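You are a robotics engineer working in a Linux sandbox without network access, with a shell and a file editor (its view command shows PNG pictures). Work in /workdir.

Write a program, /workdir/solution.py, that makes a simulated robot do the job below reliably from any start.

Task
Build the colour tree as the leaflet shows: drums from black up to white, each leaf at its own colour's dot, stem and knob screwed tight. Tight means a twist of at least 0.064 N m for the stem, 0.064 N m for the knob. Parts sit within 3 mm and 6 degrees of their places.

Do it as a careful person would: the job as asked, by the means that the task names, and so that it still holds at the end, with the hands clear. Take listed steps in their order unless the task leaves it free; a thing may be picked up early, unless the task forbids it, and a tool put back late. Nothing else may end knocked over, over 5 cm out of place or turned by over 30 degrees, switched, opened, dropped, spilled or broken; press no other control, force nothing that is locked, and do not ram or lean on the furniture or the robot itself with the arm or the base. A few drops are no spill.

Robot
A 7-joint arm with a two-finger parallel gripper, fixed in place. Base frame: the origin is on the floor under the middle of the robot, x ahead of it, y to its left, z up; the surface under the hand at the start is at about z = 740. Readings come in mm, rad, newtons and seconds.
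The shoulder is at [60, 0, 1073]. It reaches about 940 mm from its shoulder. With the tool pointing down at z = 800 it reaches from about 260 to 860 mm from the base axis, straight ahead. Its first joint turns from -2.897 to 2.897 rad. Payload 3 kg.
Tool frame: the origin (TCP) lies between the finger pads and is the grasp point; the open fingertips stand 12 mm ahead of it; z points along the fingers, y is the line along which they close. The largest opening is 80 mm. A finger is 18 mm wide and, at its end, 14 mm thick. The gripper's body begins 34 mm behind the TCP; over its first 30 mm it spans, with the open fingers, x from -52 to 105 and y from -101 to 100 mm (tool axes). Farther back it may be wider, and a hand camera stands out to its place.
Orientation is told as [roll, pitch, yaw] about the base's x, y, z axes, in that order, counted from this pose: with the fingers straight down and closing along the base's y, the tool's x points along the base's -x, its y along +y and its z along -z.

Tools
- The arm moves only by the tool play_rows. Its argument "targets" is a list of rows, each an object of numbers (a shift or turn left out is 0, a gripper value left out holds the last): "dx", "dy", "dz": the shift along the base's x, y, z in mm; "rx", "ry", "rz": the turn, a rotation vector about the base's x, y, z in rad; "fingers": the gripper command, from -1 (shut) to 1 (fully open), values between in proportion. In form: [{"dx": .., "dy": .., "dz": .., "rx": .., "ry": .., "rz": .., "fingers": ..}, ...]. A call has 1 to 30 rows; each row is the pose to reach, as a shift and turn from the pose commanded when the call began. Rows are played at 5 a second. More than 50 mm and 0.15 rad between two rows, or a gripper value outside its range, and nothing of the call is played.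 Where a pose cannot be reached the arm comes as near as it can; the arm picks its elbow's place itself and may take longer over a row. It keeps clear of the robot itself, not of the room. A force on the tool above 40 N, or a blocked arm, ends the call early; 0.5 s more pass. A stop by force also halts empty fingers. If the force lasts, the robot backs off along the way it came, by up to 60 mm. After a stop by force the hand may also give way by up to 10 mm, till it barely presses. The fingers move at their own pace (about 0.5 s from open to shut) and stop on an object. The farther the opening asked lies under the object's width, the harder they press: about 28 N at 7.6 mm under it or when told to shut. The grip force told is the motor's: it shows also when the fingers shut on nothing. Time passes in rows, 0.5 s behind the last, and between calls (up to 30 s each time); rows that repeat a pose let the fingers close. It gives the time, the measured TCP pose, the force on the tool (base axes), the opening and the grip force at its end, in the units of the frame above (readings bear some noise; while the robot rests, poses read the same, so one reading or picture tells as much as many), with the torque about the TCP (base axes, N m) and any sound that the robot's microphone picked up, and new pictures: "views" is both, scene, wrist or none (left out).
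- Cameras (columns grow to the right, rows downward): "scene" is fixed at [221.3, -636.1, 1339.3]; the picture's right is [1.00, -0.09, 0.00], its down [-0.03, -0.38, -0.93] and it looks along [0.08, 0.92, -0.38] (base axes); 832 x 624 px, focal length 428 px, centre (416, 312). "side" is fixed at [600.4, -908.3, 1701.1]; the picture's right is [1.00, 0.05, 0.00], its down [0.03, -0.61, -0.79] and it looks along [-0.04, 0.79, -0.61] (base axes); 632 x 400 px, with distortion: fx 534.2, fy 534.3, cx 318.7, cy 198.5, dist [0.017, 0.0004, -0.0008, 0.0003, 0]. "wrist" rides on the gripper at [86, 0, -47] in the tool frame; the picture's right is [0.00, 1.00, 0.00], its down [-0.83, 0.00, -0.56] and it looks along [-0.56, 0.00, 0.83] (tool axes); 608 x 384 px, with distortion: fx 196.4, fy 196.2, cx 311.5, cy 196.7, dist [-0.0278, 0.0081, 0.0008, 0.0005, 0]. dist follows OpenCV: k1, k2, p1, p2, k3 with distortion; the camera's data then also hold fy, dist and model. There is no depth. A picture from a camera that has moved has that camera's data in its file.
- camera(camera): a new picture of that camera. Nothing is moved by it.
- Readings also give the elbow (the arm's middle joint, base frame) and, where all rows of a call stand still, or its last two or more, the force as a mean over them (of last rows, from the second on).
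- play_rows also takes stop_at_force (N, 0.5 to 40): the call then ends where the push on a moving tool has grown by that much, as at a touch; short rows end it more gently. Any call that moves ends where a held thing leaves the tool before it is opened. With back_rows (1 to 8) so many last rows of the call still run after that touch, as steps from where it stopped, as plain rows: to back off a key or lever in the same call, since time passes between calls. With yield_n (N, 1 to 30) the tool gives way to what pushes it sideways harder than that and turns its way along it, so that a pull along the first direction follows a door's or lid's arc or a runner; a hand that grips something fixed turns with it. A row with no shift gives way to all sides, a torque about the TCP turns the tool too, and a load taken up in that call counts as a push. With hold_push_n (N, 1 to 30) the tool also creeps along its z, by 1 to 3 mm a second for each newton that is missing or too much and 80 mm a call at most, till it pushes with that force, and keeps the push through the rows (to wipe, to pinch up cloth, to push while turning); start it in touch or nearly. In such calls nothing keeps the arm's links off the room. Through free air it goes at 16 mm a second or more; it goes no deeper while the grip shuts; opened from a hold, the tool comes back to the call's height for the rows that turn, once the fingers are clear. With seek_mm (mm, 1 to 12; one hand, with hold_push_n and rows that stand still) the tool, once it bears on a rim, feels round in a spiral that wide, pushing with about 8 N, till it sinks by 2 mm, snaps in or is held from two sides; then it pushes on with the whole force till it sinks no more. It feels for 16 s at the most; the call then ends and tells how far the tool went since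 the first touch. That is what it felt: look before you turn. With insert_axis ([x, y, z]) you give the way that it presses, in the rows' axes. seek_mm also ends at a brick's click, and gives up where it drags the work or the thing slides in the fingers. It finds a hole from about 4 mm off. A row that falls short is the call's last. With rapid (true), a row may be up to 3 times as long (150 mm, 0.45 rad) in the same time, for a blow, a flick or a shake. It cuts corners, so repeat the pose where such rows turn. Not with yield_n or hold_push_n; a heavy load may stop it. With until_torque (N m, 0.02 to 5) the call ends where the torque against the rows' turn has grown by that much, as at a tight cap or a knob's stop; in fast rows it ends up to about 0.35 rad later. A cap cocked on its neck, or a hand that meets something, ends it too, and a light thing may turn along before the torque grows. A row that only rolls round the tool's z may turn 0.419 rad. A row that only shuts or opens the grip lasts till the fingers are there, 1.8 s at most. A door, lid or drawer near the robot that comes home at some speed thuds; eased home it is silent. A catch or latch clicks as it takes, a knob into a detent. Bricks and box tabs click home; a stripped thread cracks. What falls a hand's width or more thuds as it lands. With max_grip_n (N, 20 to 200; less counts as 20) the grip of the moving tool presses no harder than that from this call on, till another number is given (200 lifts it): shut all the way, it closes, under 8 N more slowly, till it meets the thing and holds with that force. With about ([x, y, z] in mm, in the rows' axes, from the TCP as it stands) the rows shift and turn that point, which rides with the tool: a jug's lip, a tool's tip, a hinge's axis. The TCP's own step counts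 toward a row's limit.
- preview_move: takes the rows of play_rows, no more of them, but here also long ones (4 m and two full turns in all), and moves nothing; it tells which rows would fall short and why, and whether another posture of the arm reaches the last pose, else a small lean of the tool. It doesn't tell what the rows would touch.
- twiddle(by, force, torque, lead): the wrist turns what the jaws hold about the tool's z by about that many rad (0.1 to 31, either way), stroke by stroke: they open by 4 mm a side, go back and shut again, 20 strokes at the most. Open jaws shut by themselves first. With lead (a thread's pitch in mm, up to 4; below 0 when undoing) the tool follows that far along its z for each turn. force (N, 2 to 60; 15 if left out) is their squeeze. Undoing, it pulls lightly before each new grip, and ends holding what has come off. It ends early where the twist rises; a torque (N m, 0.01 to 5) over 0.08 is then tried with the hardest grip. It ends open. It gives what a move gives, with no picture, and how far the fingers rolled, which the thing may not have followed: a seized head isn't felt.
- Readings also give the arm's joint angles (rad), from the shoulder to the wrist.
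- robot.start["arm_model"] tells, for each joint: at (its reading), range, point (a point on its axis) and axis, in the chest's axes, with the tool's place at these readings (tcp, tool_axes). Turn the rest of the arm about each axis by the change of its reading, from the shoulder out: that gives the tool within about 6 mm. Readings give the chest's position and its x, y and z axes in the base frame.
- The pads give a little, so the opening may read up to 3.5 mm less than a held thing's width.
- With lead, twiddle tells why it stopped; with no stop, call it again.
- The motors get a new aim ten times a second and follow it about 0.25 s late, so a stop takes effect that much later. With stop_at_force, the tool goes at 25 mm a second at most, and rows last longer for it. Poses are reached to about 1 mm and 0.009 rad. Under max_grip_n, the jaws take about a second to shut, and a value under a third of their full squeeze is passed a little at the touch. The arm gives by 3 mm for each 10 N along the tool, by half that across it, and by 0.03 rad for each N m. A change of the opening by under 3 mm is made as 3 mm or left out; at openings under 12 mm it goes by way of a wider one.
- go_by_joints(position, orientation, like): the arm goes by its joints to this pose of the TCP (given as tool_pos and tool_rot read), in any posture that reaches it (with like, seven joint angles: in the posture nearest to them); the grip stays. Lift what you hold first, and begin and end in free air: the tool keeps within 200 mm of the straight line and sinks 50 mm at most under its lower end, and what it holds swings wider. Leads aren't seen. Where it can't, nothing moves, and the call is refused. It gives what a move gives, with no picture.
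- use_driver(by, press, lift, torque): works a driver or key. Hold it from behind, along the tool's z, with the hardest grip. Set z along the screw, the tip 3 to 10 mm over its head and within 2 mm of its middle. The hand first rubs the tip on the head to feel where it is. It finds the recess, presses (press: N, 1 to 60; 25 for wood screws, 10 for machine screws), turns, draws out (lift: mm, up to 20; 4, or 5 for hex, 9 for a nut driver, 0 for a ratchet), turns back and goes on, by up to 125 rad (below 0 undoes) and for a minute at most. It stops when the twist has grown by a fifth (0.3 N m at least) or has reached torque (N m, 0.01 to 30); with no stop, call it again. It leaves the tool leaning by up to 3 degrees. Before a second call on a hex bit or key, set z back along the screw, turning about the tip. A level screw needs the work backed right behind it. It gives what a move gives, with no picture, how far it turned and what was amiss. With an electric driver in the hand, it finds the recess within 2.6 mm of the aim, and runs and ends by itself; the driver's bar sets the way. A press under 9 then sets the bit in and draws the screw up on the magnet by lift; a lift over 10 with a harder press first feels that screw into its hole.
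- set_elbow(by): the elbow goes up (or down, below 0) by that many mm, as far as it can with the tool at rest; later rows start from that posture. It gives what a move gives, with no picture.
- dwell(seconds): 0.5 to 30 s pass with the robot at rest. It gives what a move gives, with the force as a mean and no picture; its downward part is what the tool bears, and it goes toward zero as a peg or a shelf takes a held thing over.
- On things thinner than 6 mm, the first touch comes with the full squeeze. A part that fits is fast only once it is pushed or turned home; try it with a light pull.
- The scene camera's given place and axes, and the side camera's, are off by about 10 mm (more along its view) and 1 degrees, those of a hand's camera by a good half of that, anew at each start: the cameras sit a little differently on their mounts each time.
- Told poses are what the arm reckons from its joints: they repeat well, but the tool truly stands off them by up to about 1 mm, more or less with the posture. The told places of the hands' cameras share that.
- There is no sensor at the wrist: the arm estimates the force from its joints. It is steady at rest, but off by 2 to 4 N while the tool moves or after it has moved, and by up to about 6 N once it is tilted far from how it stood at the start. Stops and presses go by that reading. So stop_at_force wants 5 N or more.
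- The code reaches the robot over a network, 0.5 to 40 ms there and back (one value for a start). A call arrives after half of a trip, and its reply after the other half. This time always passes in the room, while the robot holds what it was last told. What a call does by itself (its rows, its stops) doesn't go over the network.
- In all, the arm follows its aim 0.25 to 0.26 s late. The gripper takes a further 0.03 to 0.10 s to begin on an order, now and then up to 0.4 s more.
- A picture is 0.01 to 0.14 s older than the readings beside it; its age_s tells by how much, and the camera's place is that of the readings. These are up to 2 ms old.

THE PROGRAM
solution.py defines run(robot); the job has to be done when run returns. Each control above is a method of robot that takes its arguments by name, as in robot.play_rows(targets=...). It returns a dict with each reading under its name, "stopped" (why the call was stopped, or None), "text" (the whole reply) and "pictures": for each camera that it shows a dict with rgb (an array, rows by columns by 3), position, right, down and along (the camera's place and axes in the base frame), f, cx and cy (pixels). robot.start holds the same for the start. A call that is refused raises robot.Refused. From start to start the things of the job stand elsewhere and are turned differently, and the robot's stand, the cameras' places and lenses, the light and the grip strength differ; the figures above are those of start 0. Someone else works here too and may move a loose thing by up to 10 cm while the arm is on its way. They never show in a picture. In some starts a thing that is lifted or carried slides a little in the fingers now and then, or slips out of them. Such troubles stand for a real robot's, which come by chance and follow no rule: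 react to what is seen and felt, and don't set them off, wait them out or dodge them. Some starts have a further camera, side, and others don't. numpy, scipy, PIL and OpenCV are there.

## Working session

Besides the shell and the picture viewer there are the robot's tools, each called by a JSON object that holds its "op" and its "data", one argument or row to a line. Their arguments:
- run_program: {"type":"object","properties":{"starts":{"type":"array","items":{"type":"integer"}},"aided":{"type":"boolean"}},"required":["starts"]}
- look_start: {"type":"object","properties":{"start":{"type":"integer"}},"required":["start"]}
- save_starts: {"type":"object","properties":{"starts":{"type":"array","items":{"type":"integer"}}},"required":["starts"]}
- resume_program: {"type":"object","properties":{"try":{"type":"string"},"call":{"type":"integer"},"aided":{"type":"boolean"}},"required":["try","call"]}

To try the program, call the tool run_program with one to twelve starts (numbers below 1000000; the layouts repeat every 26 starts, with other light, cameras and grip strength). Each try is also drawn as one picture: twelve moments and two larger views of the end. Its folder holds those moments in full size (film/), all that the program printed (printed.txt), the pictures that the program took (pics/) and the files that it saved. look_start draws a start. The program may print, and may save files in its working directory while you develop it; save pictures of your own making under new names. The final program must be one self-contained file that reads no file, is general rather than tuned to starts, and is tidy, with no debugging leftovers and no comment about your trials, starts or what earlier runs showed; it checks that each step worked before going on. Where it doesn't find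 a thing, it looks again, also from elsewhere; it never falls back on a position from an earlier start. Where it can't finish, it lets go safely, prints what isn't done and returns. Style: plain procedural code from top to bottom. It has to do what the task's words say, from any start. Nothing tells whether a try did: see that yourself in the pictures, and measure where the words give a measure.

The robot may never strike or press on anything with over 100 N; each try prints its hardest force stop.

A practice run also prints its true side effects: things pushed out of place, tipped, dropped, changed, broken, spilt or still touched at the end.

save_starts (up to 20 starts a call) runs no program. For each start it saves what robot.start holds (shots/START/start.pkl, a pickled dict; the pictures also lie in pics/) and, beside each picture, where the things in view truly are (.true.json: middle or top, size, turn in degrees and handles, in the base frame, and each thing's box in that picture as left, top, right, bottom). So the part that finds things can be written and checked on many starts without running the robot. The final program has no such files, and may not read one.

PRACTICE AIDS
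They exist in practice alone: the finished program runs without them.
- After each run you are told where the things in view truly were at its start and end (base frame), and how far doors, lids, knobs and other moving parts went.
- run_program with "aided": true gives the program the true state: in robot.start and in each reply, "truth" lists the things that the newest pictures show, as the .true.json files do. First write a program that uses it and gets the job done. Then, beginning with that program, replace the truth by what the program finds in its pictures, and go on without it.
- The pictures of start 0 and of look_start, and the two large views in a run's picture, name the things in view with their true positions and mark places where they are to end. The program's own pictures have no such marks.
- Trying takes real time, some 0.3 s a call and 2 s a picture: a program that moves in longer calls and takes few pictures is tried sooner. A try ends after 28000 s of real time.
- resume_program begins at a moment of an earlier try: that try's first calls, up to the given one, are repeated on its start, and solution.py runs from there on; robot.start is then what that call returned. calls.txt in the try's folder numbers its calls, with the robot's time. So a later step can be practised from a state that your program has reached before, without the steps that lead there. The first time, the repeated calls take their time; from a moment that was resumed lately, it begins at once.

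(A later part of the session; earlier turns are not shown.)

```bash
cd /workdir && cat src/70_rounds.py src/75_strays.py
```

```text
# ---------------------------------------------------------------- handling the round parts

def holding(width):
    return max(width - 4, 1) < job.opening < min(width + 3.5, 1.4 * width)


def sight_round(name, view, reach):
    """Corrects a round part's place from a close view; tells whether it is there."""
    foot, score = fit_round([view], job.parts[name], KINDS[name], reach)
    foot, score = fit_round([view], foot, KINDS[name], 2.4)
    trace('sight', name, foot, foot - job.parts[name], score)
    if score > 0.14:
        job.parts[name] = foot
    return score > 0.14


def pick_round(name):
    """Takes a round part off the table; job.held is then its foot in the tool's frame."""
    height, width = GRIPS[KINDS[name]]
    pitches, blocked = [0.0] if name == 'stem' else np.arange(-9, 10) * 0.09, []
    for attempt in range(6):
        if attempt or name not in job.parts:
            recover_round(name)
        if name not in job.parts:
            continue
        attitude = roomiest_attitude(job.parts[name] + height * UP, width + 11, [name], pitches, blocked)[0]
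        if not sight_round(name, look_from(at_height(job.parts[name], CLEAR), attitude, clear=CLEAR, opening=80), 9.0):
            continue
        move(job.parts[name] + (height + 36) * UP, attitude, step=30, rest=2, opening=width + 22, picture=True)
        if not sight_round(name, snapshot(), 4.0):
            continue
        grip = job.parts[name] + (height + 4 * abs(attitude[1])) * UP
        move(grip + 26 * UP, attitude, opening=width + 11)
        if move(grip, attitude, step=5, rest=2, stop_at_force=8):
            blocked.append(attitude)
        else:
            set_fingers(0)
        job.held, job.pitch = (job.parts[name] - job.tcp) @ job.tool * [1, 0, 1], attitude[1]
        trace('held', name, job.held, job.opening)
        if holding(width):
            move(job.tcp + 25 * UP, attitude, step=8)
            move(at_height(job.tcp, HIGH - 40 if name == 'stem' else CLEAR), attitude)
        if holding(width):
            return
        let_go(width + 22)
    raise Stuck(f'the {name} could not be picked up')


def check_base(view):
    """Makes sure of the base's pose, and looks for it anew if it isn't where it was."""
    if update_base(view):
        return True
    score, base = search_base(view, job.base, 150, job.base[2])
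    if score > 1.2:
        job.base, base = base, job.base
        if update_base(view):
            return True
        job.base = base
    return False


def over_middle(z, attitude, x=0.0, y=0.0, tilt=0.0):
    """The tool's pose that has the held part's foot at height z, so far off the base's middle."""
    along, across = heading(attitude[0]), heading(attitude[0] + np.pi / 2)
    tool = turned(-tilt * along) @ tool_axes(attitude)
    return at_height(job.base, z) + x * along + y * across - tool @ job.held, tool


def foot_in_hand():
    return job.tcp + job.tool @ job.held


def sight_held_round(name, view):
    """Measures how far along the finger pads the foot of a round part lies."""
    foot = view.tcp + view.tool @ job.held
    if name == 'stem':
        seen, score = fit_stem_end(view, foot)
    else:
        seen, score = fit_round([view], fit_round([view], foot, KINDS[name], 6.0)[0], KINDS[name], 1.6)
    trace('in hand', name, (seen - view.tcp) @ view.tool, job.held, score)
    back = np.cross(view.tool[:, 1], -UP)
    shift = (seen - foot) @ back
    if KINDS[name] in ('drum', 'crown'):  # with their sides hidden they look a little too far off
        shift += 1.3 - np.clip((shift + 1.3) / 2, -1, 1)
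    if score > 0.1:
        job.held = job.held + shift * back @ view.tool


def thread_on(name, rim, through, bottom):
    """Lowers the held part onto the base's axis from above rim, to bottom at most.

    The part first touches rim off its middle, which tells whether it has slid in the fingers.
    It is on once its foot gets below the height through. Where it bears on an edge before that,
    it is tilted and swept across till its low side catches, and then righted.
    """
    width, way = GRIPS[KINDS[name]][1], 1 if name == 'stem' else -1
    attitude = roomiest_attitude(over_middle(bottom, job.attitude)[0], width + 12, [name, 'stem'], [job.pitch])[0]
    if travel(over_middle(rim + 22, attitude)[0], attitude, max(job.tcp[2], CLEAR + 10)):
        return False
    for x in (0, 0, 1.5, -1.5, 3, -3):
        go(over_middle(rim + 20, attitude), step=10, rest=2, picture=True)
        if not holding(width):
            return False
        view = snapshot()
        check_base(view)
        go(over_middle(rim + 16, attitude, 0, 10), step=10)
        if go(over_middle(rim - 6, attitude, 0, 10), step=4, stop_at_force=6) and holding(width):
            trace('slid', name, foot_in_hand()[2] - rim)
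            job.held = job.held + (rim - foot_in_hand()[2]) * UP @ job.tool
        go(over_middle(rim + 4, attitude, 0, 10), step=5)
        sight_held_round(name, view)
        if name == 'stem':
            attitude[1] = -np.arctan2(job.held[0], job.held[2])
        go(over_middle(rim + 4, attitude, x), step=5, rest=1)
        for sweep in range(3):
            go(over_middle(bottom, attitude, x), step=3, stop_at_force=6)
            z = foot_in_hand()[2]
            trace('felt', name, x, z, job.reply['ft_force'], bool(job.reply['stopped']))
            if z < through or not holding(width):
                return holding(width)
            if sweep < 2:
                play([over_middle(z + up, attitude, x, way * y, tilt) for y, up, tilt in SWEEP])
    return False


def let_go(opening):
    set_fingers(opening)
    move(job.tcp + 20 * UP, step=10)
    move(at_height(job.tcp, max(CLEAR, job.tcp[2])))


def screw_tight(name):
    """Turns the held part till it bears the tightening twist, which must come at the end of its thread."""
    rolled = 0.0
    for _ in range(5):
        note(job.robot.twiddle(by=31, force=20, torque=TWIST, lead=1.0))
        brief('twiddle')
        rolled += job.reply['fingers rolled']
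        if 'rose to the torque' in job.reply['text']:
            let_go(job.opening + 10)
            if rolled < np.pi * THREAD_TURNS[name]:
                raise Stuck(f'the {name} jammed on its thread')
            return True
    raise Stuck(f'the {name} turns without getting tight')


def set_down(name, pitch, height):
    """Sets the held round part on a free spot, which it touches with the fingers at about that height."""
    handy = SHOULDER + 520 * heading(azimuth(job.tcp))
    spot = min(resting_places(name, False)[0], key=lambda spot: apart(spot, handy))
    attitude = roomiest_attitude(spot + height * UP, 50, [name], [pitch])[0]
    travel(spot + (height + 25) * UP, attitude)
    move(spot + (height - 12) * UP, attitude, step=3, stop_at_force=6)
    job.parts[name] = spot
    let_go(job.opening + 20)


def fit_stem(name):
    pick_round('stem')
    job.held[2] -= 8
    usual = job.held
    if not thread_on('stem', BASE_TOP, BASE_TOP - 5, BASE_TOP - 12):
        return False
    if np.linalg.norm(job.held - usual) > 5:  # it has slid or swung, and is taken anew
        p = at_height(job.base, foot_in_hand()[2] + usual[2])
        set_fingers(22)
        move(p, (job.attitude[0], 0, 0), step=5, rest=1)
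    return screw_tight('stem')


def rim_step(view, middle, radius):
    """How much the colour changes across the far side of a level ring round the stem."""
    ways = heading(np.arctan2(*(middle - view.place)[1::-1]) + np.r_[-1.2:-0.45:0.1, 0.5:1.25:0.1])
    inside, outside = (np.log(colours_at(view, middle + (radius + out) * ways) + 12) for out in (-3, 3))
    return np.median(np.linalg.norm(inside - outside, axis=1))


def tops_the_stack(name):
    """Whether a drum's or the crown's rim shows at its own height, and more clearly than a drum's height lower."""
    radius, length = BULKS[KINDS[name]]
    top = at_height(job.base, length + (STACK_TOP if name == 'crown' else BASE_TOP + DRUM_HEIGHT * DRUMS.index(name)))
    excess = 0.0
    for yaw in azimuth(top) + np.array([0.9, -0.7]):
        view = look_from(at_height(top - 70 * heading(yaw), CLEAR + 10), (yaw, 0, 0), clear=CLEAR, opening=80)
        excess += rim_step(view, top, radius) - rim_step(view, top - DRUM_HEIGHT * UP, radius)
    trace('placed', name, excess)
    return excess > {'crown': 0.8, DRUMS[0]: 0.3}.get(name, 0.05)


def fit_on_stem(name):
    """Slides a drum or the crown onto the stem."""
    pick_round(name)
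    through, bottom = (STACK_TOP + 4, STACK_TOP - 3) if name == 'crown' else (STEM_SHOULDER - 8, STEM_TIP - 48)
    if thread_on(name, STEM_TIP, through, bottom):
        let_go(job.opening + 10)
    elif holding(GRIPS[KINDS[name]][1]):
        return False
    return tops_the_stack(name)


def fit_knob(name):
    pick_round('knob')
    if job.pitch:
        set_down('knob', job.pitch, job.held[2])
        pick_round('knob')
    return thread_on('knob', STEM_TIP, STEM_TIP - 2, STEM_SHOULDER) and screw_tight('knob')


# ---------------------------------------------------------------- picking up a fallen round part
# Its pose is the middle of its bulk and its axis.

def round_evidence(view, kind):
    """For each pixel, from -1 to 1, how well its tint suits a round part of that kind."""
    ratio = np.log((blurred(view.rgb, 0.7) + 4) / (job.table_colour + 4))
    off = np.linalg.norm(ratio[..., 1:] - ratio[..., :1] - TINTS[kind], axis=2)
    return np.clip(2 - off / 0.15, -1, 1).astype(np.float32)


def taken_by_others(name, points):
    """Which points lie over another round part or over the base's axis."""
    others = [(foot, max(SHAPES[KINDS[other]])[0]) for other, foot in job.parts.items()
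              if other != name and (other == 'stem' or other not in job.done)]
    others.append((job.base, 19.8 if DRUMS[0] in job.done else 5.5))
    return np.any([np.linalg.norm((points - foot)[..., :2], axis=-1) < radius + 7 for foot, radius in others], 0)


def tinted_places(views, name):
    """Places where a small thing shows in a round part's tint, the likeliest first."""
    grid = level_grid(at_height(job.base, TABLE), 700, 4.0) + np.array([12, 38, 146])[:, None, None, None] * UP
    total, count = 0.0, 0.3
    for view in views:
        seen = in_sight(view, grid) * np.minimum(1, (400 / np.linalg.norm(grid - view.place, axis=-1)) ** 4)
        total, count = total + seen * sample(round_evidence(view, KINDS[name]), project(view, grid)), count + seen
    radius, volume = BULKS[KINDS[name]][0], []
    for layer in np.where(taken_by_others(name, grid[0]), -0.8, total / count).astype(np.float32):
        around = [shifted(layer, *way[:2] * (radius + 28) / 4) for way in heading(np.arange(16) * np.pi / 8)]
        volume.append(blurred(layer, radius / 8) - np.sort(around, 0)[6:13].mean(0))
    volume = np.array(volume)
    peaks = volume == cv2.dilate(volume.max(0), np.ones((17, 17)))
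    trace('tinted', np.sort(volume[peaks])[::-1][:5])
    return grid[peaks][np.argsort(-volume[peaks])[:4]]


def fit_loose_round(views, name, middle):
    """The pose near middle in which a round part best fits the views, and how clearly its outline shows."""
    radius, length = BULKS[KINDS[name]]
    angles = np.radians([0, 0, 0, 0, 25, 50, 77, 103, 130, 155])
    ends = np.r_[-1, -0.4, 0.4, np.ones(7)]
    shape = np.c_[radius * np.cos(angles), radius * np.sin(angles), ends * length / 2]
    shape = np.concatenate([shape, -shape])
    layered = [np.dstack([round_evidence(view, KINDS[name]), np.log(view.rgb + 12)]) for view in views]

    def cost(trials, blur=1.0):
        axis = trials[:, 3:] / np.linalg.norm(trials[:, 3:], axis=1, keepdims=True)
        bottom = trials[:, 2] - np.abs(axis[:, 2]) * length / 2 - np.hypot(*axis.T[:2]) * radius
        astray = taken_by_others(name, trials[:, :3]) | (np.linalg.norm(trials[:, :3] - middle, axis=1) > 50)
        total = astray + 0.1 * np.maximum(TABLE - 2 - bottom, 0)
        for view, image in zip(views, layered):
            ray = view.place - trials[:, :3]
            facing = axis * np.sign(dot(axis, ray))[:, None]
            side = np.cross(ray, facing)
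            side /= np.linalg.norm(side, axis=1, keepdims=True)
            rim = shape @ np.stack([side, np.cross(side, facing), facing], 1)
            inside, outside = (sample(image, project(view, trials[:, None, :3] + rim * (1 + out * blur / radius)))
                               for out in (-2, 2))
            step = np.linalg.norm((inside - outside)[..., 1:], axis=2)
            total = total + ((outside - inside)[..., 0] - 2 * step / (step + 0.25)).mean(1) / len(views) / 4
        return total

    chance, spread = np.random.default_rng(1), np.array([5, 5, 5, 0.25, 0.25, 0.25])
    trials = np.c_[middle + chance.normal(size=(6000, 3)) * 16, Rotation.random(6000, 1).as_matrix()[:, 0]]
    first = evolve(lambda rows: cost(rows, 3.0), trials, spread, 8)
    fits = np.array([evolve(cost, np.tile([*first[:3], *axis], (30, 1)), 0.7 * spread, 20)
                     for axis in (UP, *heading(np.arange(3) * np.pi / 3))])
    best = fits[cost(fits).argmin()]
    trace('fits', -cost(fits))
    return (best[:3], best[3:] / np.linalg.norm(best[3:]) * np.sign(best[5])), -cost(best[None])[0]


def find_loose_round(name):
    """Looks at the likely places from all round; gives the pose in which the part shows most clearly, or None."""
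    best, places = (0.44, None), list(tinted_places(job.views, name))
    if name in job.parts and covered(job.views, job.parts[name][None] + 10 * UP)[0] > 0.4:
        places.insert(0, job.parts[name] + 10 * UP)
    for middle in places:
        pose, clearness = fit_loose_round(look_all_round(middle), name, middle)
        trace('loose', name, pose[0], 'tilt', np.degrees(np.arccos(pose[1][2])), clearness)
        best = max(best, (clearness, pose), key=lambda option: option[0])
        if best[0] > 0.5:
            break
    return best[1]


def stand_up(name, pose, blocked):
    """Takes a round part from wherever it lies, and sets it on the table as nearly upright as the hand can."""
    (middle, axis), (height, width) = pose, GRIPS[KINDS[name]]
    grip = middle + (height - BULKS[KINDS[name]][1] / 2) * axis * (axis[2] > 0.7)
    attitude, gap = roomiest_attitude(grip, width + 14, [name], np.arange(-9, 10) * 0.09, blocked, axis)
    if gap < -6:
        raise Stuck(f'the {name} lies where the hand cannot get at it')
    blocked.append(attitude)
    travel(grip + 45 * UP, attitude, opening=width + 14)
    move(grip, attitude, step=4, rest=2, stop_at_force=7)
    if job.tcp[2] < grip[2] + 5:
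        set_fingers(0)
    trace('gripped', job.tcp - grip, job.opening)
    if not holding(width):
        return let_go(width + 14)
    move(job.tcp + 25 * UP, attitude, step=8)
    pitch = attitude[1] - np.arctan2(axis @ heading(attitude[0]), axis[2])
    pitches = pitch + np.pi * np.array([0, -1, 1] if name in DRUMS else [0])
    pitch = min(pitches, key=lambda option: abs(option - 0.25))
    set_down(name, np.clip(pitch, -0.4, 0.95), height + 6)


def recover_round(name):
    """Finds a round part that is not where it stood, and has it stand on the table."""
    blocked = []
    for _ in range(6):
        take_stock()
        if name == 'stem' or name in DRUMS and name not in job.parts:
            return
        pose = find_loose_round(name)
        if pose is None:
            raise Stuck(f'the {name} was not found')
        job.parts[name] = at_height(pose[0], TABLE)
        if pose[1][2] > 0.8 and pose[0][2] < TABLE + BULKS[KINDS[name]][1] / 2 + 8:
            return
        stand_up(name, pose, blocked)
    raise Stuck(f'the {name} could not be stood up')
```

```bash
cd /workdir && cat src/10_geo.py src/15_move.py src/30_survey.py
```

```text
# ---------------------------------------------------------------- geometry and pictures

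def wrap(angle):
    return (angle + np.pi) % (2 * np.pi) - np.pi


def heading(angle):
    """Level unit vector(s) at that angle."""
    return np.stack([np.cos(angle), np.sin(angle), np.zeros_like(angle)], -1)


def at_height(p, z):
    return np.array([p[0], p[1], z], float)


def azimuth(p):
    return np.arctan2(p[1] - SHOULDER[1], p[0] - SHOULDER[0])


def apart(p, q):
    return np.hypot(p[0] - q[0], p[1] - q[1])


def dot(a, b):
    return np.sum(a * b, -1)


def turned(rotvec):
    return Rotation.from_rotvec(rotvec).as_matrix()


def turn_between(axes, other):
    return Rotation.from_matrix(other @ axes.T).as_rotvec()


def tool_axes(attitude):
    return Rotation.from_euler('xyz', np.asarray(attitude, float)[..., ::-1]).as_matrix() @ np.diag([-1.0, 1.0, -1.0])


def attitude_of(axes):
    return Rotation.from_matrix(axes @ np.diag([-1.0, 1.0, -1.0])).as_euler('xyz')[..., ::-1]


def placed(pose, points):
    """Points given in the frame of a pose (origin, axes), as they lie in the room."""
    return pose[0] + np.asarray(points, float) @ pose[1].T


def view_of(reply):
    """The wrist picture of a reply, with the camera's data and the tool's pose."""
    c = reply['pictures']['wrist']
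    tcp, tool = np.array(reply['tool_pos'], float), tool_axes(np.array(reply['tool_rot'])[::-1])
    return SimpleNamespace(
        rgb=np.asarray(c['rgb'], np.float32), place=tcp + tool @ CAMERA_IN_TOOL,
        axes=np.array([c['right'], c['down'], c['along']], float),
        focal=np.array([c['f'], c.get('fy', c['f'])]), centre=np.array([c['cx'], c['cy']]),
        dist=np.array(c.get('dist', np.zeros(5)), float), tcp=tcp, tool=tool, opening=reply['opening'])


def camera_pose(view, mount=None):
    """The camera's place and axes, corrected for how it truly sits on its mount."""
    mount = job.mount if mount is None else mount
    return view.place + mount[:3] @ view.axes + mount[6] * UP, turned(mount[3:6]).T @ view.axes


def project(view, points, mount=None):
    """Pixels of points; what lies behind or far beside the camera lands outside the picture."""
    place, axes = camera_pose(view, mount)
    q = (np.asarray(points, float) - place) @ axes.T
    depth = np.maximum(q[..., 2], 1e-3)
    x, y = np.clip(q[..., 0] / depth, -3, 3), np.clip(q[..., 1] / depth, -3, 3)
    k1, k2, p1, p2, k3 = view.dist
    r = x * x + y * y
    g = 1 + r * (k1 + r * (k2 + r * k3))
    return view.centre + view.focal * np.stack([x * g + 2 * p1 * x * y + p2 * (r + 2 * x * x),
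                                                y * g + p1 * (r + 2 * y * y) + 2 * p2 * x * y], -1)


def in_sight(view, points):
    """Which points lie in the picture and are not behind the robot's own hand."""
    uv = project(view, points)
    rows, columns = view.rgb.shape[:2]
    framed = (uv[..., 0] > 2) & (uv[..., 0] < columns - 3) & (uv[..., 1] > 2) & (uv[..., 1] < rows - 45)
    eye = (camera_pose(view)[0] - view.tcp) @ view.tool
    ray = (np.asarray(points, float) - view.tcp) @ view.tool - eye
    for x in (-12.0, 0.0, 12.0):
        t = (x - eye[0]) / np.minimum(ray[..., 0], -1e-6)
        side = np.abs(eye[1] + t * ray[..., 1]) - view.opening / 2
        z = eye[2] + t * ray[..., 2]
        framed &= ~((t < 1) & (z < 15) & (side > -3) & (side < 19 + np.clip(8 - z, 0, 40)))
    return framed


def pixel_rays(view):
    """All pixels of a view, and about the ways in which they look."""
    pixels = np.stack(np.meshgrid(*map(np.arange, view.rgb.shape[1::-1])), -1)
    rays = np.concatenate([(pixels - view.centre) / view.focal, np.ones_like(pixels[..., :1])], -1)
    return pixels, rays @ camera_pose(view)[1]


def sample(image, uv):
    """Picture values at an array of pixels."""
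    flat = np.asarray(uv, np.float32).reshape(-1, 2)
    padded = np.concatenate([flat, np.zeros((-len(flat) % 512, 2), np.float32)]).reshape(-1, 512, 2)
    values = cv2.remap(image, padded[..., 0], padded[..., 1], cv2.INTER_LINEAR, borderMode=cv2.BORDER_REPLICATE)
    return values.reshape(-1, *image.shape[2:])[:len(flat)].reshape(np.shape(uv)[:-1] + image.shape[2:])


def colours_at(view, points):
    return sample(view.rgb, project(view, points))


def level_grid(middle, half, step):
    """A square of points on the level plane through middle; columns run along x, rows along y."""
    ticks = np.arange(-half, half + step / 2, step)
    x, y = np.meshgrid(ticks, ticks)
    return np.asarray(middle, float) + np.stack([x, y, np.zeros_like(x)], -1)


def blurred(image, sigma):
    return cv2.GaussianBlur(np.asarray(image, np.float32), (0, 0), sigma)


def shifted(image, dx, dy):
    """The image as read dx columns and dy rows further on."""
    return cv2.warpAffine(image, np.array([[1.0, 0, -dx], [0, 1.0, -dy]]), image.shape[1::-1])


def evolve(cost, trials, spread, generations):
    """The row of least cost, bred from the best of the trials by ever smaller chance steps."""
    chance = np.random.default_rng(0)
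    for generation in range(generations):
        best = trials[np.argsort(cost(trials))[:30]]
        steps = chance.normal(size=(300, len(spread))) * spread * 0.86 ** generation
        trials = np.concatenate([best, np.repeat(best, 10, 0) + steps])
    return best[0]


def tint(rgb):
    """Colour without its brightness."""
    rgb = np.asarray(rgb, np.float32) + 6
    return rgb / np.linalg.norm(rgb, axis=-1, keepdims=True)


# ---------------------------------------------------------------- moving

def note(reply, aim=None):
    """Keeps the newest readings, and the pose last commanded: aim, or else the one read."""
    job.reply, job.opening = reply, reply['opening']
    job.tcp = np.array(reply['tool_pos'], float)
    job.tool = tool_axes(np.array(reply['tool_rot'])[::-1])
    job.attitude = attitude_of(job.tool)
    around = azimuth(job.tcp) - reply['joint angles'][6]
    job.attitude[0] = around + wrap(job.attitude[0] - around)
    job.aim = aim or (job.tcp, job.tool)
    return reply['stopped']


def within_wrist_range(attitude, p):
    """The same attitude, its yaw counted so that the wrist can take it at p."""
    middle = azimuth(p) + np.pi / 4
    return np.array([middle + wrap(attitude[0] - middle), attitude[1], attitude[2]])


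def spare_reach(p, attitude):
    """How many mm the arm has left before it is stretched out, at that pose or at each of many."""
    along = tool_axes(attitude)[..., 2]
    to_wrist = np.asarray(p) - 207 * along - SHOULDER
    lengthwise = np.sum(to_wrist * along, -1)
    crosswise = np.linalg.norm(to_wrist - lengthwise[..., None] * along, axis=-1)
    return 717 - np.hypot(lengthwise, crosswise - 88)


def wrist_angles(p, tools):
    """About how far the last three joints are turned at each of many poses, with the elbow up."""
    along = tools[:, :, 2]
    wrist = flange = p - 207 * along - SHOULDER
    for _ in range(3):
        outward, length = heading(np.arctan2(wrist[:, 1], wrist[:, 0])), np.linalg.norm(wrist, axis=1)
        at_wrist = np.arccos(np.clip((length ** 2 + 47620) / (786 * length), -1, 1))
        slope = (np.arccos(-wrist[:, 2] / length) - at_wrist - 0.21)[:, None]
        forearm, level = np.sin(slope) * outward - np.cos(slope) * UP, np.cross(UP, outward)
        inward, aside = dot(np.cross(forearm, along), level), dot(along, level)
        way = np.where((inward < 0) & (np.abs(aside) < 0.3), -1, 1)
        hinge = way[:, None] * np.cross(forearm, along) + 0.05 * level
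        wrist = flange + 88 * np.cross(hinge, along) / np.linalg.norm(hinge, axis=1, keepdims=True)
    roll = np.arctan2(dot(hinge, tools[:, :, 0]), dot(hinge, tools[:, :, 1]))
    return (np.arctan2(way * aside, way * inward + 0.05), way * np.arccos(dot(forearm, along)),
            wrap(roll + np.pi / 4) - np.pi / 4)


def spare_room(p, tools):
    """How far the arm is from its limits at each of many poses; 1 rad of the wrist counts as 100 mm."""
    _, bend, roll = wrist_angles(p, tools)
    return np.min([spare_reach(p, attitude_of(tools)) - SPARE, 100 * (bend + 0.55),
                   100 * (2.8 - np.abs(roll + np.pi / 4))], 0)


def drawn_in(p, attitude):
    """The place p, drawn toward the robot as far as the arm's reach asks."""
    while spare_reach(p, attitude) < 12 and apart(p, SHOULDER) > 300:
        p = p - 2 * heading(azimuth(p))
    return p


def finger_command(opening):
    return float(np.clip(opening / 40 - 1, -1, 1))


def in_steps(poses):
    """The poses, with more put in wherever a step is too long for one row."""
    steps = [job.aim]
    for p, axes in poses:
        last, last_axes = steps[-1]
        shift, turn = p - last, turn_between(last_axes, axes)
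        count = 1 + int(max(np.linalg.norm(shift) / 47, np.linalg.norm(turn) / 0.133))
        steps += [(last + t * shift, turned(t * turn) @ last_axes) for t in np.arange(1, count + 1) / count]
    return steps[1:]


def play(poses, opening=None, picture=False, **options):
    """Plays a list of (position, tool axes); tells why it was stopped, if it was."""
    poses = in_steps(poses)
    for first in range(0, len(poses), 30):
        part, rows = poses[first:first + 30], []
        for p, axes in part:
            values = np.r_[p - job.aim[0], turn_between(job.aim[1], axes)]
            rows.append(dict(zip(('dx', 'dy', 'dz', 'rx', 'ry', 'rz'), map(float, values))))
            if opening is not None:
                rows[-1]['fingers'] = finger_command(opening)
        if picture and first + 30 >= len(poses):
            options['views'] = 'wrist'
        stopped = note(job.robot.play_rows(targets=rows, **options))
        trace('play', job.tcp, job.attitude, 'err', job.tcp - p, 'F', job.reply['ft_force'], job.opening, (stopped or '')[:60], 't', job.reply['time_s'], 'q3', job.reply['joint angles'][2])
        error, twist = job.tcp - p, turn_between(axes, job.tool)
        if stopped or np.linalg.norm(error) > 5 or np.linalg.norm(twist) > 0.04:
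            return stopped or 'short'
        trust = 0.0 if 'stop_at_force' in options else 0.4
        job.aim = (p + trust * error, turned(trust * twist) @ axes)
    return None


def path(p, attitude, step, swing, far):
    """Poses in even steps from the tool's pose to another; shorter ones with the arm stretched."""
    shift, turn = np.asarray(p, float) - job.tcp, np.asarray(attitude, float) - job.attitude
    count = max(1, np.ceil(np.linalg.norm(shift) / step), np.ceil(np.linalg.norm(turn) / swing))
    poses, t = [], 0.0
    while t < 1 - 1e-6:
        spare = spare_reach(job.tcp + shift * t, job.attitude + turn * t)
        t = min(1.0, t + np.clip(spare / 60, min(1.0, 8 / step), 1) / count)
        place, way = job.tcp + shift * t, job.attitude + turn * t
        poses.append((drawn_in(place, way) if far else place, tool_axes(way)))
    return poses


def move(p, attitude=None, step=45.0, swing=0.13, rest=0, far=False, **options):
    """Goes straight to a pose and rests there for so many rows; tells why it was stopped, if it was.

    With far, the hand may turn the long way round, and its way bends toward the robot where it is out of reach.
    """
    attitude = job.attitude if attitude is None else np.asarray(attitude, float)
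    if not far:
        attitude = job.attitude + wrap(attitude - job.attitude)
    for _ in range(4):
        poses = path(p, attitude, step, swing, far)
        stopped = play(poses + poses[-1:] * rest, **options)
        if stopped != 'short':
            break
        trace('short', [l for l in job.reply['text'].split('\n') if 'reach' in l or 'joint a' in l])
        step, swing = step / 2, swing / 2
    return stopped


def go(pose, **options):
    return move(pose[0], attitude_of(pose[1]), **options)


def take_posture(p, attitude):
    """Goes by the joints to a pose, in the posture that has the elbow over the hand."""
    joints, tool = job.reply['joint angles'], tool_axes(attitude)
    like = [azimuth(p - 207 * tool[:, 2]), joints[1], 0.0, joints[3], *np.ravel(wrist_angles(p[None], tool[None]))]
    try:
        note(job.robot.go_by_joints(position=p.tolist(), orientation=list(wrap(np.array(attitude[::-1]))), like=like))
    except job.robot.Refused:
        note(job.robot.set_elbow(by=100))
    trace('elbow', np.array(job.reply['joint angles']), job.tcp, job.attitude, job.reply['time_s'])


def raise_elbow():
    """Brings an elbow that has wandered sideways back over the hand."""
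    joints = job.reply['joint angles']
    needless = -3.6 < wrist_angles(job.tcp[None], job.tool[None])[2][0] < 2.03
    if abs(joints[2]) > (0.3 if needless else 2.5):
        if abs(joints[1] * joints[2]) > 0.2:
            move(job.tcp + 50 * abs(joints[1] * joints[2]) * UP)
        take_posture(job.tcp, job.attitude)


def travel(p, attitude, clear=HIGH, **options):
    """Goes to a pose by way of the height clear, where nothing stands in the way."""
    attitude = within_wrist_range(attitude, p)
    for _ in range(2):
        stopped = job.tcp[2] < clear - 5 and move(at_height(job.tcp, clear), far=True)
        stopped = stopped or move(at_height(p, max(p[2], clear)), attitude, far=True)
        if stopped != 'short':
            break
        toward = azimuth(job.tcp)
        take_posture(at_height(SHOULDER + 500 * heading(toward), HIGH + 60), (toward, 0.0, 0.0))
    raise_elbow()
    return stopped or move(p, attitude, rest=2, **options)


def set_fingers(opening):
    note(job.robot.play_rows(targets=[{'fingers': finger_command(opening)}] * 2), job.aim)
    return job.opening


def snapshot():
    """A picture from where the hand is now."""
    if 'wrist' not in (job.reply.get('pictures') or {}):
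        note(job.robot.play_rows(targets=[{}], views='wrist'), job.aim)
    view = view_of(job.reply)
    keep(view)
    return view


def look_from(p, attitude, **options):
    travel(p, attitude, picture=True, **options)
    return snapshot()


def look_at(target, distance, attitude, **options):
    """A picture from that distance, with the target a little before the picture's middle."""
    axes = tool_axes(np.asarray(attitude, float))
    aim = turned([0, 0.2, 0]) @ CAMERA_AXIS
    return look_from(drawn_in(target - axes @ (CAMERA_IN_TOOL + aim * distance), attitude), attitude, **options)


def look_round(angle, radius, pitch=0.2):
    """A picture from high up, looking outward from the robot at that azimuth."""
    p = at_height(SHOULDER + radius * heading(angle), HIGH)
    return look_from(p, (angle, pitch, 0), opening=80)


def look_all_round(middle):
    """Five pictures of a place, from high up and from all sides."""
    attitudes = [(azimuth(middle) + turn, 0, 0) for turn in (3.1, 1.9, 0.7, -0.5, -1.7)]
    return [look_from(drawn_in(at_height(middle - 90 * heading(attitude[0]), HIGH), attitude), attitude, opening=80)
            for attitude in attitudes]


# ---------------------------------------------------------------- getting to know the table

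def learn_colours(views):
    """Takes the table's colour from round the base, and each leaf's hue from its dot."""
    ring = at_height(job.base, TABLE) + 135 * heading(np.arange(90) * np.pi / 45)
    job.table_colour = np.median(np.concatenate([colours_at(v, ring)[in_sight(v, ring)] for v in views]), 0)
    dots = np.median([colours_at(view, dot_places(job.base)) for view in views], 0)
    job.hues = dict(zip(DOTS, hue_and_saturation(dots)[0]))
    job.hues['green'] -= 0.25  # being dark, this leaf takes on the most of the table's warm light


def find_base():
    """Looks round till the base is seen, then calibrates the camera on it."""
    here = azimuth(job.tcp)
    for angle in (0.45, here, -0.2, 1.1, -0.85, 1.7, -1.5):
        view = look_round(angle, 500)
        score, base = search_base_uncalibrated(view, SHOULDER + 560 * heading(angle), 480, (-16, 0, 16))
        if score < 2:
            continue
        middle, toward = at_height(base, DOT_Z), azimuth(base)
        views = [look_at(middle, distance, (toward + yaw, pitch, 0), clear=TABLE + 220)
                 for distance, yaw, pitch in ((290, -1.5, 0.35), (280, -0.5, -0.05), (270, 0.4, 0.3),
                                              (380, 1.3, 0.15), (260, 2.6, 0.45))]
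        base = calibrate(views + [view], base)
        if base is not None:
            job.base = base
            learn_colours(views)
            return views + [view]
    raise Stuck('the base was not found')


def survey():
    """Pictures of the whole table from an inner and an outer arc."""
    toward = azimuth(job.base)
    stations = ((0, 440), (0.5, 440), (0.95, 520), (0.62, 690), (0.3, 690), (-0.3, 690), (-0.62, 690),
                (-0.9, 560), (-0.5, 440))
    return [look_round(toward + turn, radius, 0.12) for turn, radius in stations]
```

```bash
cd /workdir && cat src/40_round.py src/60_room.py; cat dev/x40.py dev/stemlib.py dev/dbg.py
```

```text
# ---------------------------------------------------------------- round parts

def outline(view, foot, rings, ways):
    """Points of the outline of an upright round part, for level directions ways."""
    eye = camera_pose(view)[0]
    radius, height = np.array(rings, float).T
    scale = 1 / np.maximum(eye[2] - foot[2] - height, 1)
    ring = ((((foot - eye) @ ways.T)[:, None] + radius) * scale).argmax(1)
    return foot + ways * radius[ring, None] + UP * height[ring, None]


def edge_strength(view, points, ways, ticks):
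    """How sharply the colour changes at each tick along a line through each point, from 0 to 1."""
    lines = colours_at(view, points[:, None] + ticks[:, None] * ways[:, None])
    pixel = np.linalg.norm(points.mean(0) - view.place) / view.focal[0] / (ticks[1] - ticks[0])
    slope = np.linalg.norm(gaussian_filter1d(lines, 0.5 * pixel, axis=1, order=1), axis=2) * pixel
    return slope / (slope + 0.3 * job.table_colour.mean())


def best_shift(strength, ticks, ways, reach):
    """The level shift that lays an outline on the strongest edges, and their mean strength."""
    shift, rows = np.zeros(3), np.arange(len(ways))
    for half, step in ((reach, 0.8), (0.8, 0.1)):
        shifts = level_grid(shift, half, step).reshape(-1, 3)
        columns = (shifts @ ways.T - ticks[0]) / (ticks[1] - ticks[0])
        score = map_coordinates(strength, [np.broadcast_to(rows, columns.shape), columns], order=1).mean(1)
        shift = shifts[score.argmax()]
    return shift, score.max()


def fit_round(views, foot, kind, reach):
    """Where a round part of that kind stands near foot, and how well its outline stands out."""
    ring = heading(np.arange(40) * np.pi / 20)
    ticks = np.arange(-1.5 * reach - 6, 1.5 * reach + 6, 0.25)
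    circles = [foot + radius * ring + height * UP for radius, height in CIRCLES[kind] if radius > reach]
    strength, ways, rim = [], [], []
    for view in views:
        for k, points in enumerate([outline(view, foot, SHAPES[kind], ring)] + circles):
            seen = in_sight(view, points)
            if seen.sum() >= 16:
                strength.append(edge_strength(view, points[seen], ring[seen], ticks))
                ways.append(ring[seen])
                rim += [k == 0] * seen.sum()
    if not any(rim):
        return foot, 0.0
    strength, ways = np.concatenate(strength), np.concatenate(ways)
    shift = best_shift(strength, ticks, ways, reach)[0]
    rows, columns = np.arange(len(ways)), (ways @ shift - ticks[0]) / 0.25
    on, outside = (map_coordinates(strength, [rows, columns + out], order=1) for out in (0, 20))
    return foot + shift, max((on - outside)[rim].mean(), (on - outside).mean())


def unlike_table(view):
    """For each pixel, from 0 to 1, how little it looks like the bare table."""
    ratio = np.log((blurred(view.rgb, 0.7) + 4) / (job.table_colour + 4))
    light = ratio.mean(2)
    hue = np.linalg.norm(ratio - light[..., None], axis=2)
    return np.clip(np.maximum(hue / 0.3, (-light - 0.5) / 0.6), 0, 1).astype(np.float32)


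def covered(views, grid):
    """How surely something lies on the table at each point, going by the steepest views of it."""
    total, weights = 1e-6, 1e-6
    for view in views:
        ray = view.place - grid
        steepness = (ray[..., 2] / np.linalg.norm(ray, axis=-1)) ** 8 * in_sight(view, grid)
        unlike = sample(unlike_table(view), project(view, grid))
        weight = steepness * (1.15 - unlike)
        total, weights = total + weight * unlike, weights + weight
    return (total / weights).astype(np.float32)


def blobs(views, middle, half):
    """Places where something small stands on the table."""
    grid = level_grid(at_height(middle, TABLE + 14), half, 2.0)
    taken = covered(views, grid)
    stands_out = np.zeros_like(taken)
    for radius in (11, 17, 30):
        around = [shifted(1 - taken, *way[:2] * (radius + 14) / 2) for way in heading(np.arange(16) * np.pi / 8)]
        clear = np.sort(around, 0)[3:9].mean(0)
        stands_out = np.maximum(stands_out, blurred(taken, radius / 4) + clear - 1)
    stands_out = blurred(stands_out, 2)
    peaks = (stands_out == cv2.dilate(stands_out, np.ones((15, 15)))) & (stands_out > 0.15)
    order = np.argsort(-stands_out[peaks])[:30]
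    return [(at_height(p, TABLE), strength) for p, strength in zip(grid[peaks][order], stands_out[peaks][order])]


def shade(views, foot, inner, outer, height):
    """The colour of a level ring of a part, as a share of the table's colour beside it."""
    ways = heading(np.arange(24) * np.pi / 12)
    ring = np.concatenate([foot + UP * height + ways * radius for radius in (inner, outer)])
    beside = np.concatenate([foot + ways * radius for radius in (52, 66)])
    shares = []
    for view in views:
        steep = (view.place[2] - foot[2]) > 0.9 * apart(view.place, foot)
        if steep and in_sight(view, ring).all():
            around = colours_at(view, beside)
            bare = np.argsort(np.linalg.norm(tint(around) - tint(job.table_colour), axis=1))[:24]
            shares.append(np.median(colours_at(view, ring), 0) / (np.percentile(around[bare], 65, axis=0) + 1))
    return np.median(shares, 0) if shares else np.zeros(3)


def colour_fits(kind, share):
    """Whether that shade suits the kind: the crown is of brass, the others are grey or black."""
    blueness = share[2] / (share[0] + 1e-3)
    return {'crown': 0 < blueness < 1.05, 'knob': blueness > 1.2 and share[1] < 0.6,
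            'drum': blueness > 1.25, 'holder': blueness > 1.25 and share[1] > 0.6}[kind]


def find_round_parts(views, names):
    """Where the named round parts stand."""
    candidates = []
    for spot, strength in blobs(views, job.base, 700):
        near = [view for view in views if apart(view.place, spot) < 480]
        for kind, rings in SHAPES.items():
            foot, score = fit_round(near, fit_round(near, spot, kind, 10.0)[0], kind, 2.0)
            radius, height = max(rings)
            share = shade(near, foot, 0.55 * radius, 0.8 * radius, height)
            if score > 0.1 and colour_fits(kind, share) and apart(foot, job.base) > BASE_RADIUS + radius - 3:
                candidates.append((score * (0.5 + strength), kind, foot, share[1]))
    found, taken = {kind: [] for kind in SHAPES}, []
    for score, kind, foot, light in sorted(candidates, key=lambda candidate: -candidate[0]):
        if score > 0.085 and all(apart(foot, other) > 28 for other in taken):
            trace('candidate', kind, score, foot, light)
            found[kind].append((light, foot))
            taken.append(foot)
    return {name: foot for kind in SHAPES
            for name, foot in named(found[kind], [name for name in names if KINDS[name] == kind])}


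def named(found, names):
    """Pairs names with places: at first by their order from dark to light, later by the shade and place they had."""
    if not job.lights.keys() >= set(names):
        if len(found) < len(names):
            return []
        lights, feet = zip(*sorted(found[:len(names)], key=lambda part: part[0]))
        job.lights.update(zip(names, lights))
        return zip(names, feet)
    costs = np.zeros((len(names), len(found)))
    for (row, name), (column, (light, foot)) in product(enumerate(names), enumerate(found)):
        unlike = abs(np.log(light / job.lights[name])) if name in DRUMS else 0.0
        costs[row, column] = 0.02 * column + (apart(job.parts[name], foot) > 8) * (0.5 + 2 * unlike)
    return [(names[row], found[column][1]) for row, column in zip(*linear_sum_assignment(np.minimum(costs, 1.2)))
            if costs[row, column] < 1.2]


def find_leaflet(views):
    """Points on the leaflet, which is the large thing behind the base and slants back from its foot."""
    middle = at_height(job.base, TABLE)
    grid = level_grid(middle, 500, 4.0)
    others = cKDTree([job.base[:2], *(grip_point(slot)[:2] for slot in job.slots.values())])
    solid = (blurred(covered(views, grid), 2) > 0.7) & ((grid - middle) @ heading(azimuth(middle)) > 0)
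    solid &= (others.query(grid[..., :2])[0] > 55) & (np.linalg.norm(grid - middle, axis=2) > 125)
    solid = solid.astype(np.uint8)
    for operation, size in ((cv2.MORPH_CLOSE, 5), (cv2.MORPH_OPEN, 7), (cv2.MORPH_CLOSE, 15)):
        solid = cv2.morphologyEx(solid, operation, cv2.getStructuringElement(cv2.MORPH_ELLIPSE, (size, size)))
    _, labels, sizes, _ = cv2.connectedComponentsWithStats(solid)
    solid *= sizes[labels, cv2.CC_STAT_AREA] > 2000
    height = 3 * 4 * cv2.distanceTransform(solid, cv2.DIST_L2, 5)[::2, ::2]
    return (grid[::2, ::2] + height[..., None] * UP)[(height > 0) & (height < 290)]


def fit_stem_end(view, end):
    """Where the lower end of the held stem is, near end, from the half of its outline that shows."""
    back = np.arctan2(view.tool[1, 0], view.tool[0, 0])
    rim, sides = np.radians(np.arange(-90, 91, 15)), np.radians([-90, 90] * 4)
    ways = heading(back + np.r_[rim, sides, rim[4:9]])
    rings = [(5.5, 12)] * len(rim) + [(5.5, 17 + 5 * (k // 2)) for k in range(8)] + [(3, 0)] * 5
    radius, height = np.array(rings).T
    ticks = np.arange(-22, 22, 0.25)
    strength = edge_strength(view, end + ways * radius[:, None] + UP * height[:, None], ways, ticks)
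    shift, score = best_shift(strength, ticks, ways, 10.0)
    return end + shift, score


# ---------------------------------------------------------------- what stands where

def place_of(name):
    """Where a leaf belongs in the base."""
    angle = job.base[2] + DOT_ANGLES[list(DOTS).index(name)]
    return np.array([*(job.base[:2] + SLOT_START * heading(angle)[:2]), angle])


def known_pose(name):
    return leaf_pose(place_of(name), SLOT_FLOOR) if name in job.done else leaf_pose(job.slots[name], RACK_FLOOR)


def grip_point(leaf, z=RACK_FLOOR + LEAF_GRIP):
    return at_height(leaf, z) + GRIP_OUT * heading(leaf[2])


def rack_of(name):
    """The names of the leaves that came in the same rack, with their slots counted from this one."""
    numbers = {other: slots_apart(job.home[name], job.home[other]) for other in job.home}
    return {other: number for other, number in numbers.items() if number is not None}


def disc(middle, radius):
    return np.concatenate([middle + r * heading(np.arange(0, 2 * np.pi, 5 / r)) for r in np.arange(radius, 1, -6)])


def obstacles(but=()):
    """Points on the tops of all that stands on the table, but the named things."""
    points = [disc(at_height(job.base, BASE_TOP), BASE_RADIUS + 2), job.leaflet]
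    for name, foot in job.parts.items():
        if name not in but and (name not in job.done or name == 'stem'):
            points += [disc(foot + height * UP, radius) for radius, height in SHAPES[KINDS[name]] + CIRCLES[KINDS[name]]]
    if 'stem' not in but:
        points.append(disc(at_height(job.base if 'stem' in job.done else job.parts['stem'], STEM_TIP), 5.5))
        points.append(disc(at_height(job.base, BASE_TOP + DRUM_HEIGHT * len(set(DRUMS) & set(job.done))), 20))
    for name, slot in job.slots.items():
        if name not in but or 'rack' not in but:
            points += [at_height(rack_slot(slot, side), RACK_TOP) + np.linspace(-8, 76, 15)[:, None] * heading(slot[2])
                       for side in np.linspace(-0.5, 0.5, 7)]
        if name in job.done or name not in but:
            points += [placed(known_pose(name), [(x, y, top) for x in np.arange(right, left - 1, -CELL / 4) for y in (-2, 2)])
                       for left, _, right, top in leaf_boxes(name)[:4]]
    return np.concatenate(points)


def room_without(but):
    """The obstacles as solid columns, in a form that tells the distance to the nearest."""
    tops = obstacles(but)
    layers = [tops - depth * UP for depth in np.arange(0, 150, 6)]
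    return cKDTree(np.concatenate([layer[layer[:, 2] > TABLE] for layer in layers]))


def clearances(room, places, tools, opening):
    """For each pose, the least gaps that the fingers and the rest of the hand leave to the room."""
    fingers = [(x, side * (opening / 2 + out), z, radius) for side in (-1, 1) for x, out, z, radius in FINGER]
    balls = np.array([*fingers, *HAND], float)
    middles = np.asarray(places)[:, None] + balls[:, :3] @ np.swapaxes(tools, 1, 2)
    gaps = np.minimum(room.query(middles, distance_upper_bound=100)[0], 100) - balls[:, 3]
    body = np.minimum(gaps, middles[..., 2] - balls[:, 3] - TABLE)
    return gaps[:, :len(fingers)].min(1), body[:, len(fingers):].min(1)


def table_edge():
    """The point of the table's front edge that is nearest to the robot, and the angle of the way into the table."""
    grid = level_grid(at_height(job.base, TABLE), 760, 3.0)
    taken = blurred(covered(job.views, grid), 1)
    angles, distances = azimuth(job.base) + np.arange(-0.8, 0.8, 0.004), np.arange(150, 560, 1.0)
    sides = heading(angles + np.pi / 2)[:, None] * np.linspace(-400, 400, 41)[:, None]
    lines = SHOULDER + (heading(angles)[:, None] * distances[:, None])[:, :, None] + sides[:, None]
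    rise = gaussian_filter1d(sample(taken, (lines - grid[0, 0])[..., :2] / 3).mean(2), 3, order=1)
    angle, distance = np.unravel_index(rise.argmin(), rise.shape)
    return at_height(SHOULDER + distances[distance] * heading(angles[angle]), TABLE), angles[angle]


def roomiest_attitude(p, opening, but, pitches, blocked=(), axis=UP):
    """The attitude, shutting across axis, that leaves the hand most room at p, and that room. Upright is preferred."""
    options = np.array([(azimuth(p) + turn, pitch, 0) for pitch in pitches for turn in np.arange(-22, 26) * np.pi / 24])
    fingers, body = clearances(room_without(but), [p] * len(options), tool_axes(options), opening)
    gaps = np.minimum(fingers + 6, body)
    spare = np.minimum(spare_room(p, tool_axes(options)), spare_room(at_height(p, CLEAR), tool_axes(options)))
    yaw, pitch = options.T[:2]
    merit = (np.minimum(gaps, 18) + 3 * np.minimum(spare, 0) - 12 * np.abs(pitch) - 3 * (pitch != 0)
             - np.abs(wrap(yaw - azimuth(p) - 0.4)) - 25 * sum(np.abs(wrap(yaw - other[0])) < 0.2 for other in blocked))
    best = (merit - 300 * np.abs(tool_axes(options)[:, :, 1] @ axis)).argmax()
    trace('attitude', options[best], gaps[best], spare[best])
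    return options[best], min(gaps[best], spare[best] + SPARE)


def take_stock(views=(), but=None):
    """Looks over the table and notes where the parts that are still needed stand."""
    views = list(views) + survey()
    names = [name for name in KINDS if name not in job.done or name == 'stem']
    job.parts.update(find_round_parts(views, names))
    names = [name for name in LEAVES if name not in job.done and name != but]
    leaves = find_leaves(views, names) if names else {}
    job.home = {**leaves, **job.home}
    for name, leaf in leaves.items():
        move_rack(name, leaf)
    job.slots.update(leaves)
    job.views, job.leaflet = views, find_leaflet(views)
    trace('stock', job.parts, job.slots)


def drop_stem(rng):
    pick_round('stem')
    a=job.tcp.copy(); t=rng.uniform(-0.5,1); b=at_height(job.base,a[2])
    p=a+max(t,0)*(b-a)+min(t,0)*230*UP+rng.normal(size=3)*[2,2,0]
    move(p,job.attitude+rng.normal(size=3)*0.02); trace('DROP',p,t)
    set_fingers(20); move(at_height(job.tcp,1075))
def run(robot):
    job.robot, job.mount, job.part = robot, np.zeros(7), None
    job.parts, job.lights, job.slots, job.home, job.done = {}, {}, {}, {}, []
    note(robot.start)
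    take_stock(find_base()); dump_state('state_stem.pkl')
    drop_stem(np.random.default_rng(int(abs(job.tcp[0])*10)))
    survey()
exec(open('/workdir/dev/lib.py').read())
def stemrun(r):
    vs=loadrun(r); S=pickle.load(open(f'/workdir/runs/{r}/state_stem.pkl','rb')); vars(job).update(S)
    before=job.views[-9:]
    after=vs[19:28] if r.startswith('043') else vs[-9:]
    return before,after
SR=['043_start104']+sorted(r for r in os.listdir('/workdir/runs') if r[:3]=='044')
import pickle as _pk
np.set_printoptions(suppress=True, linewidth=200)
_log=open('log.txt','w')
def trace(*a):
    _log.write(' '.join(str(np.round(x,3) if isinstance(x,(np.ndarray,float,np.floating)) else x) for x in a)+'\n'); _log.flush()
_n=[0]
def keep(view):
    _n[0]+=1
    d=dict(vars(view)); d['rgb']=view.rgb.astype(np.uint8); d['truth']=job.reply.get('truth'); d['mount']=job.mount; d['base']=getattr(job,'base',None)
    _pk.dump(d,open('view%03d.pkl'%_n[0],'wb')); trace('view',_n[0])
    for t in d['truth'] or []:
        if t['name'].replace(' colour leaf','').replace(' disc','')==getattr(job,'now',None):
            q=(np.array(t['centre'])-view.tcp)@view.tool
            if 'leaf' in t['name']: q=q+[68-t['size'][0]/2,0,66.5]
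            trace('true',job.now,t['centre'],np.round(q,1),'tilt',t['tilt'],'yaw',t['yaw'],t['foot_top_z'])
def dump_state(name='state.pkl'):
    _pk.dump({k:v for k,v in vars(job).items() if k not in ('robot','reply') and (k!='views' or getattr(job,'_dumped',None) is not v) and k!='_dumped'},open(name,'wb')); job._dumped=job.views
def load_state(path,robot):
    vars(job).update(_pk.load(open(path,'rb'))); job.robot=robot; note(robot.start)
def brief(tag):
    t=[l for l in job.reply['text'].split('\n') if not l.startswith(('chest','elbow','joint','pictures','tool_rot'))]
    trace(tag,'|','; '.join(t))

def over(name,h,lat=0,rad=0):
    a=job.base[2]+DOT_ANGLES[list(DOTS).index(name)]
    p=at_height(job.base,BASE_TOP+128+h)+(SLOT_START+34+rad)*heading(a)+lat*heading(a+np.pi/2)
    return p,within_wrist_range((a+np.pi,0,0),p)
def foot(name,x=0):
    p,a=over(name,0); F=np.array([heading(a[0]+np.pi),heading(a[0]-np.pi/2),UP])
    return F@(job.tcp+job.tool@[x,0,128]-(p-128*UP))
def tr(name):
    for t in job.reply.get('truth') or []:
        if t['name'].startswith(name): return t
def say(tag,name='light blue'):
    snapshot(); t=tr(name); print(tag, t and (t['centre'],t['tilt'],t['yaw'],t['foot_top_z']), 'open',job.opening,'tcp',job.tcp,'att',job.attitude.round(3))
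    return t
def resume(robot):
    vars(job).update(_pk.loads(STATE)); job.robot=robot; note(robot.start)
```

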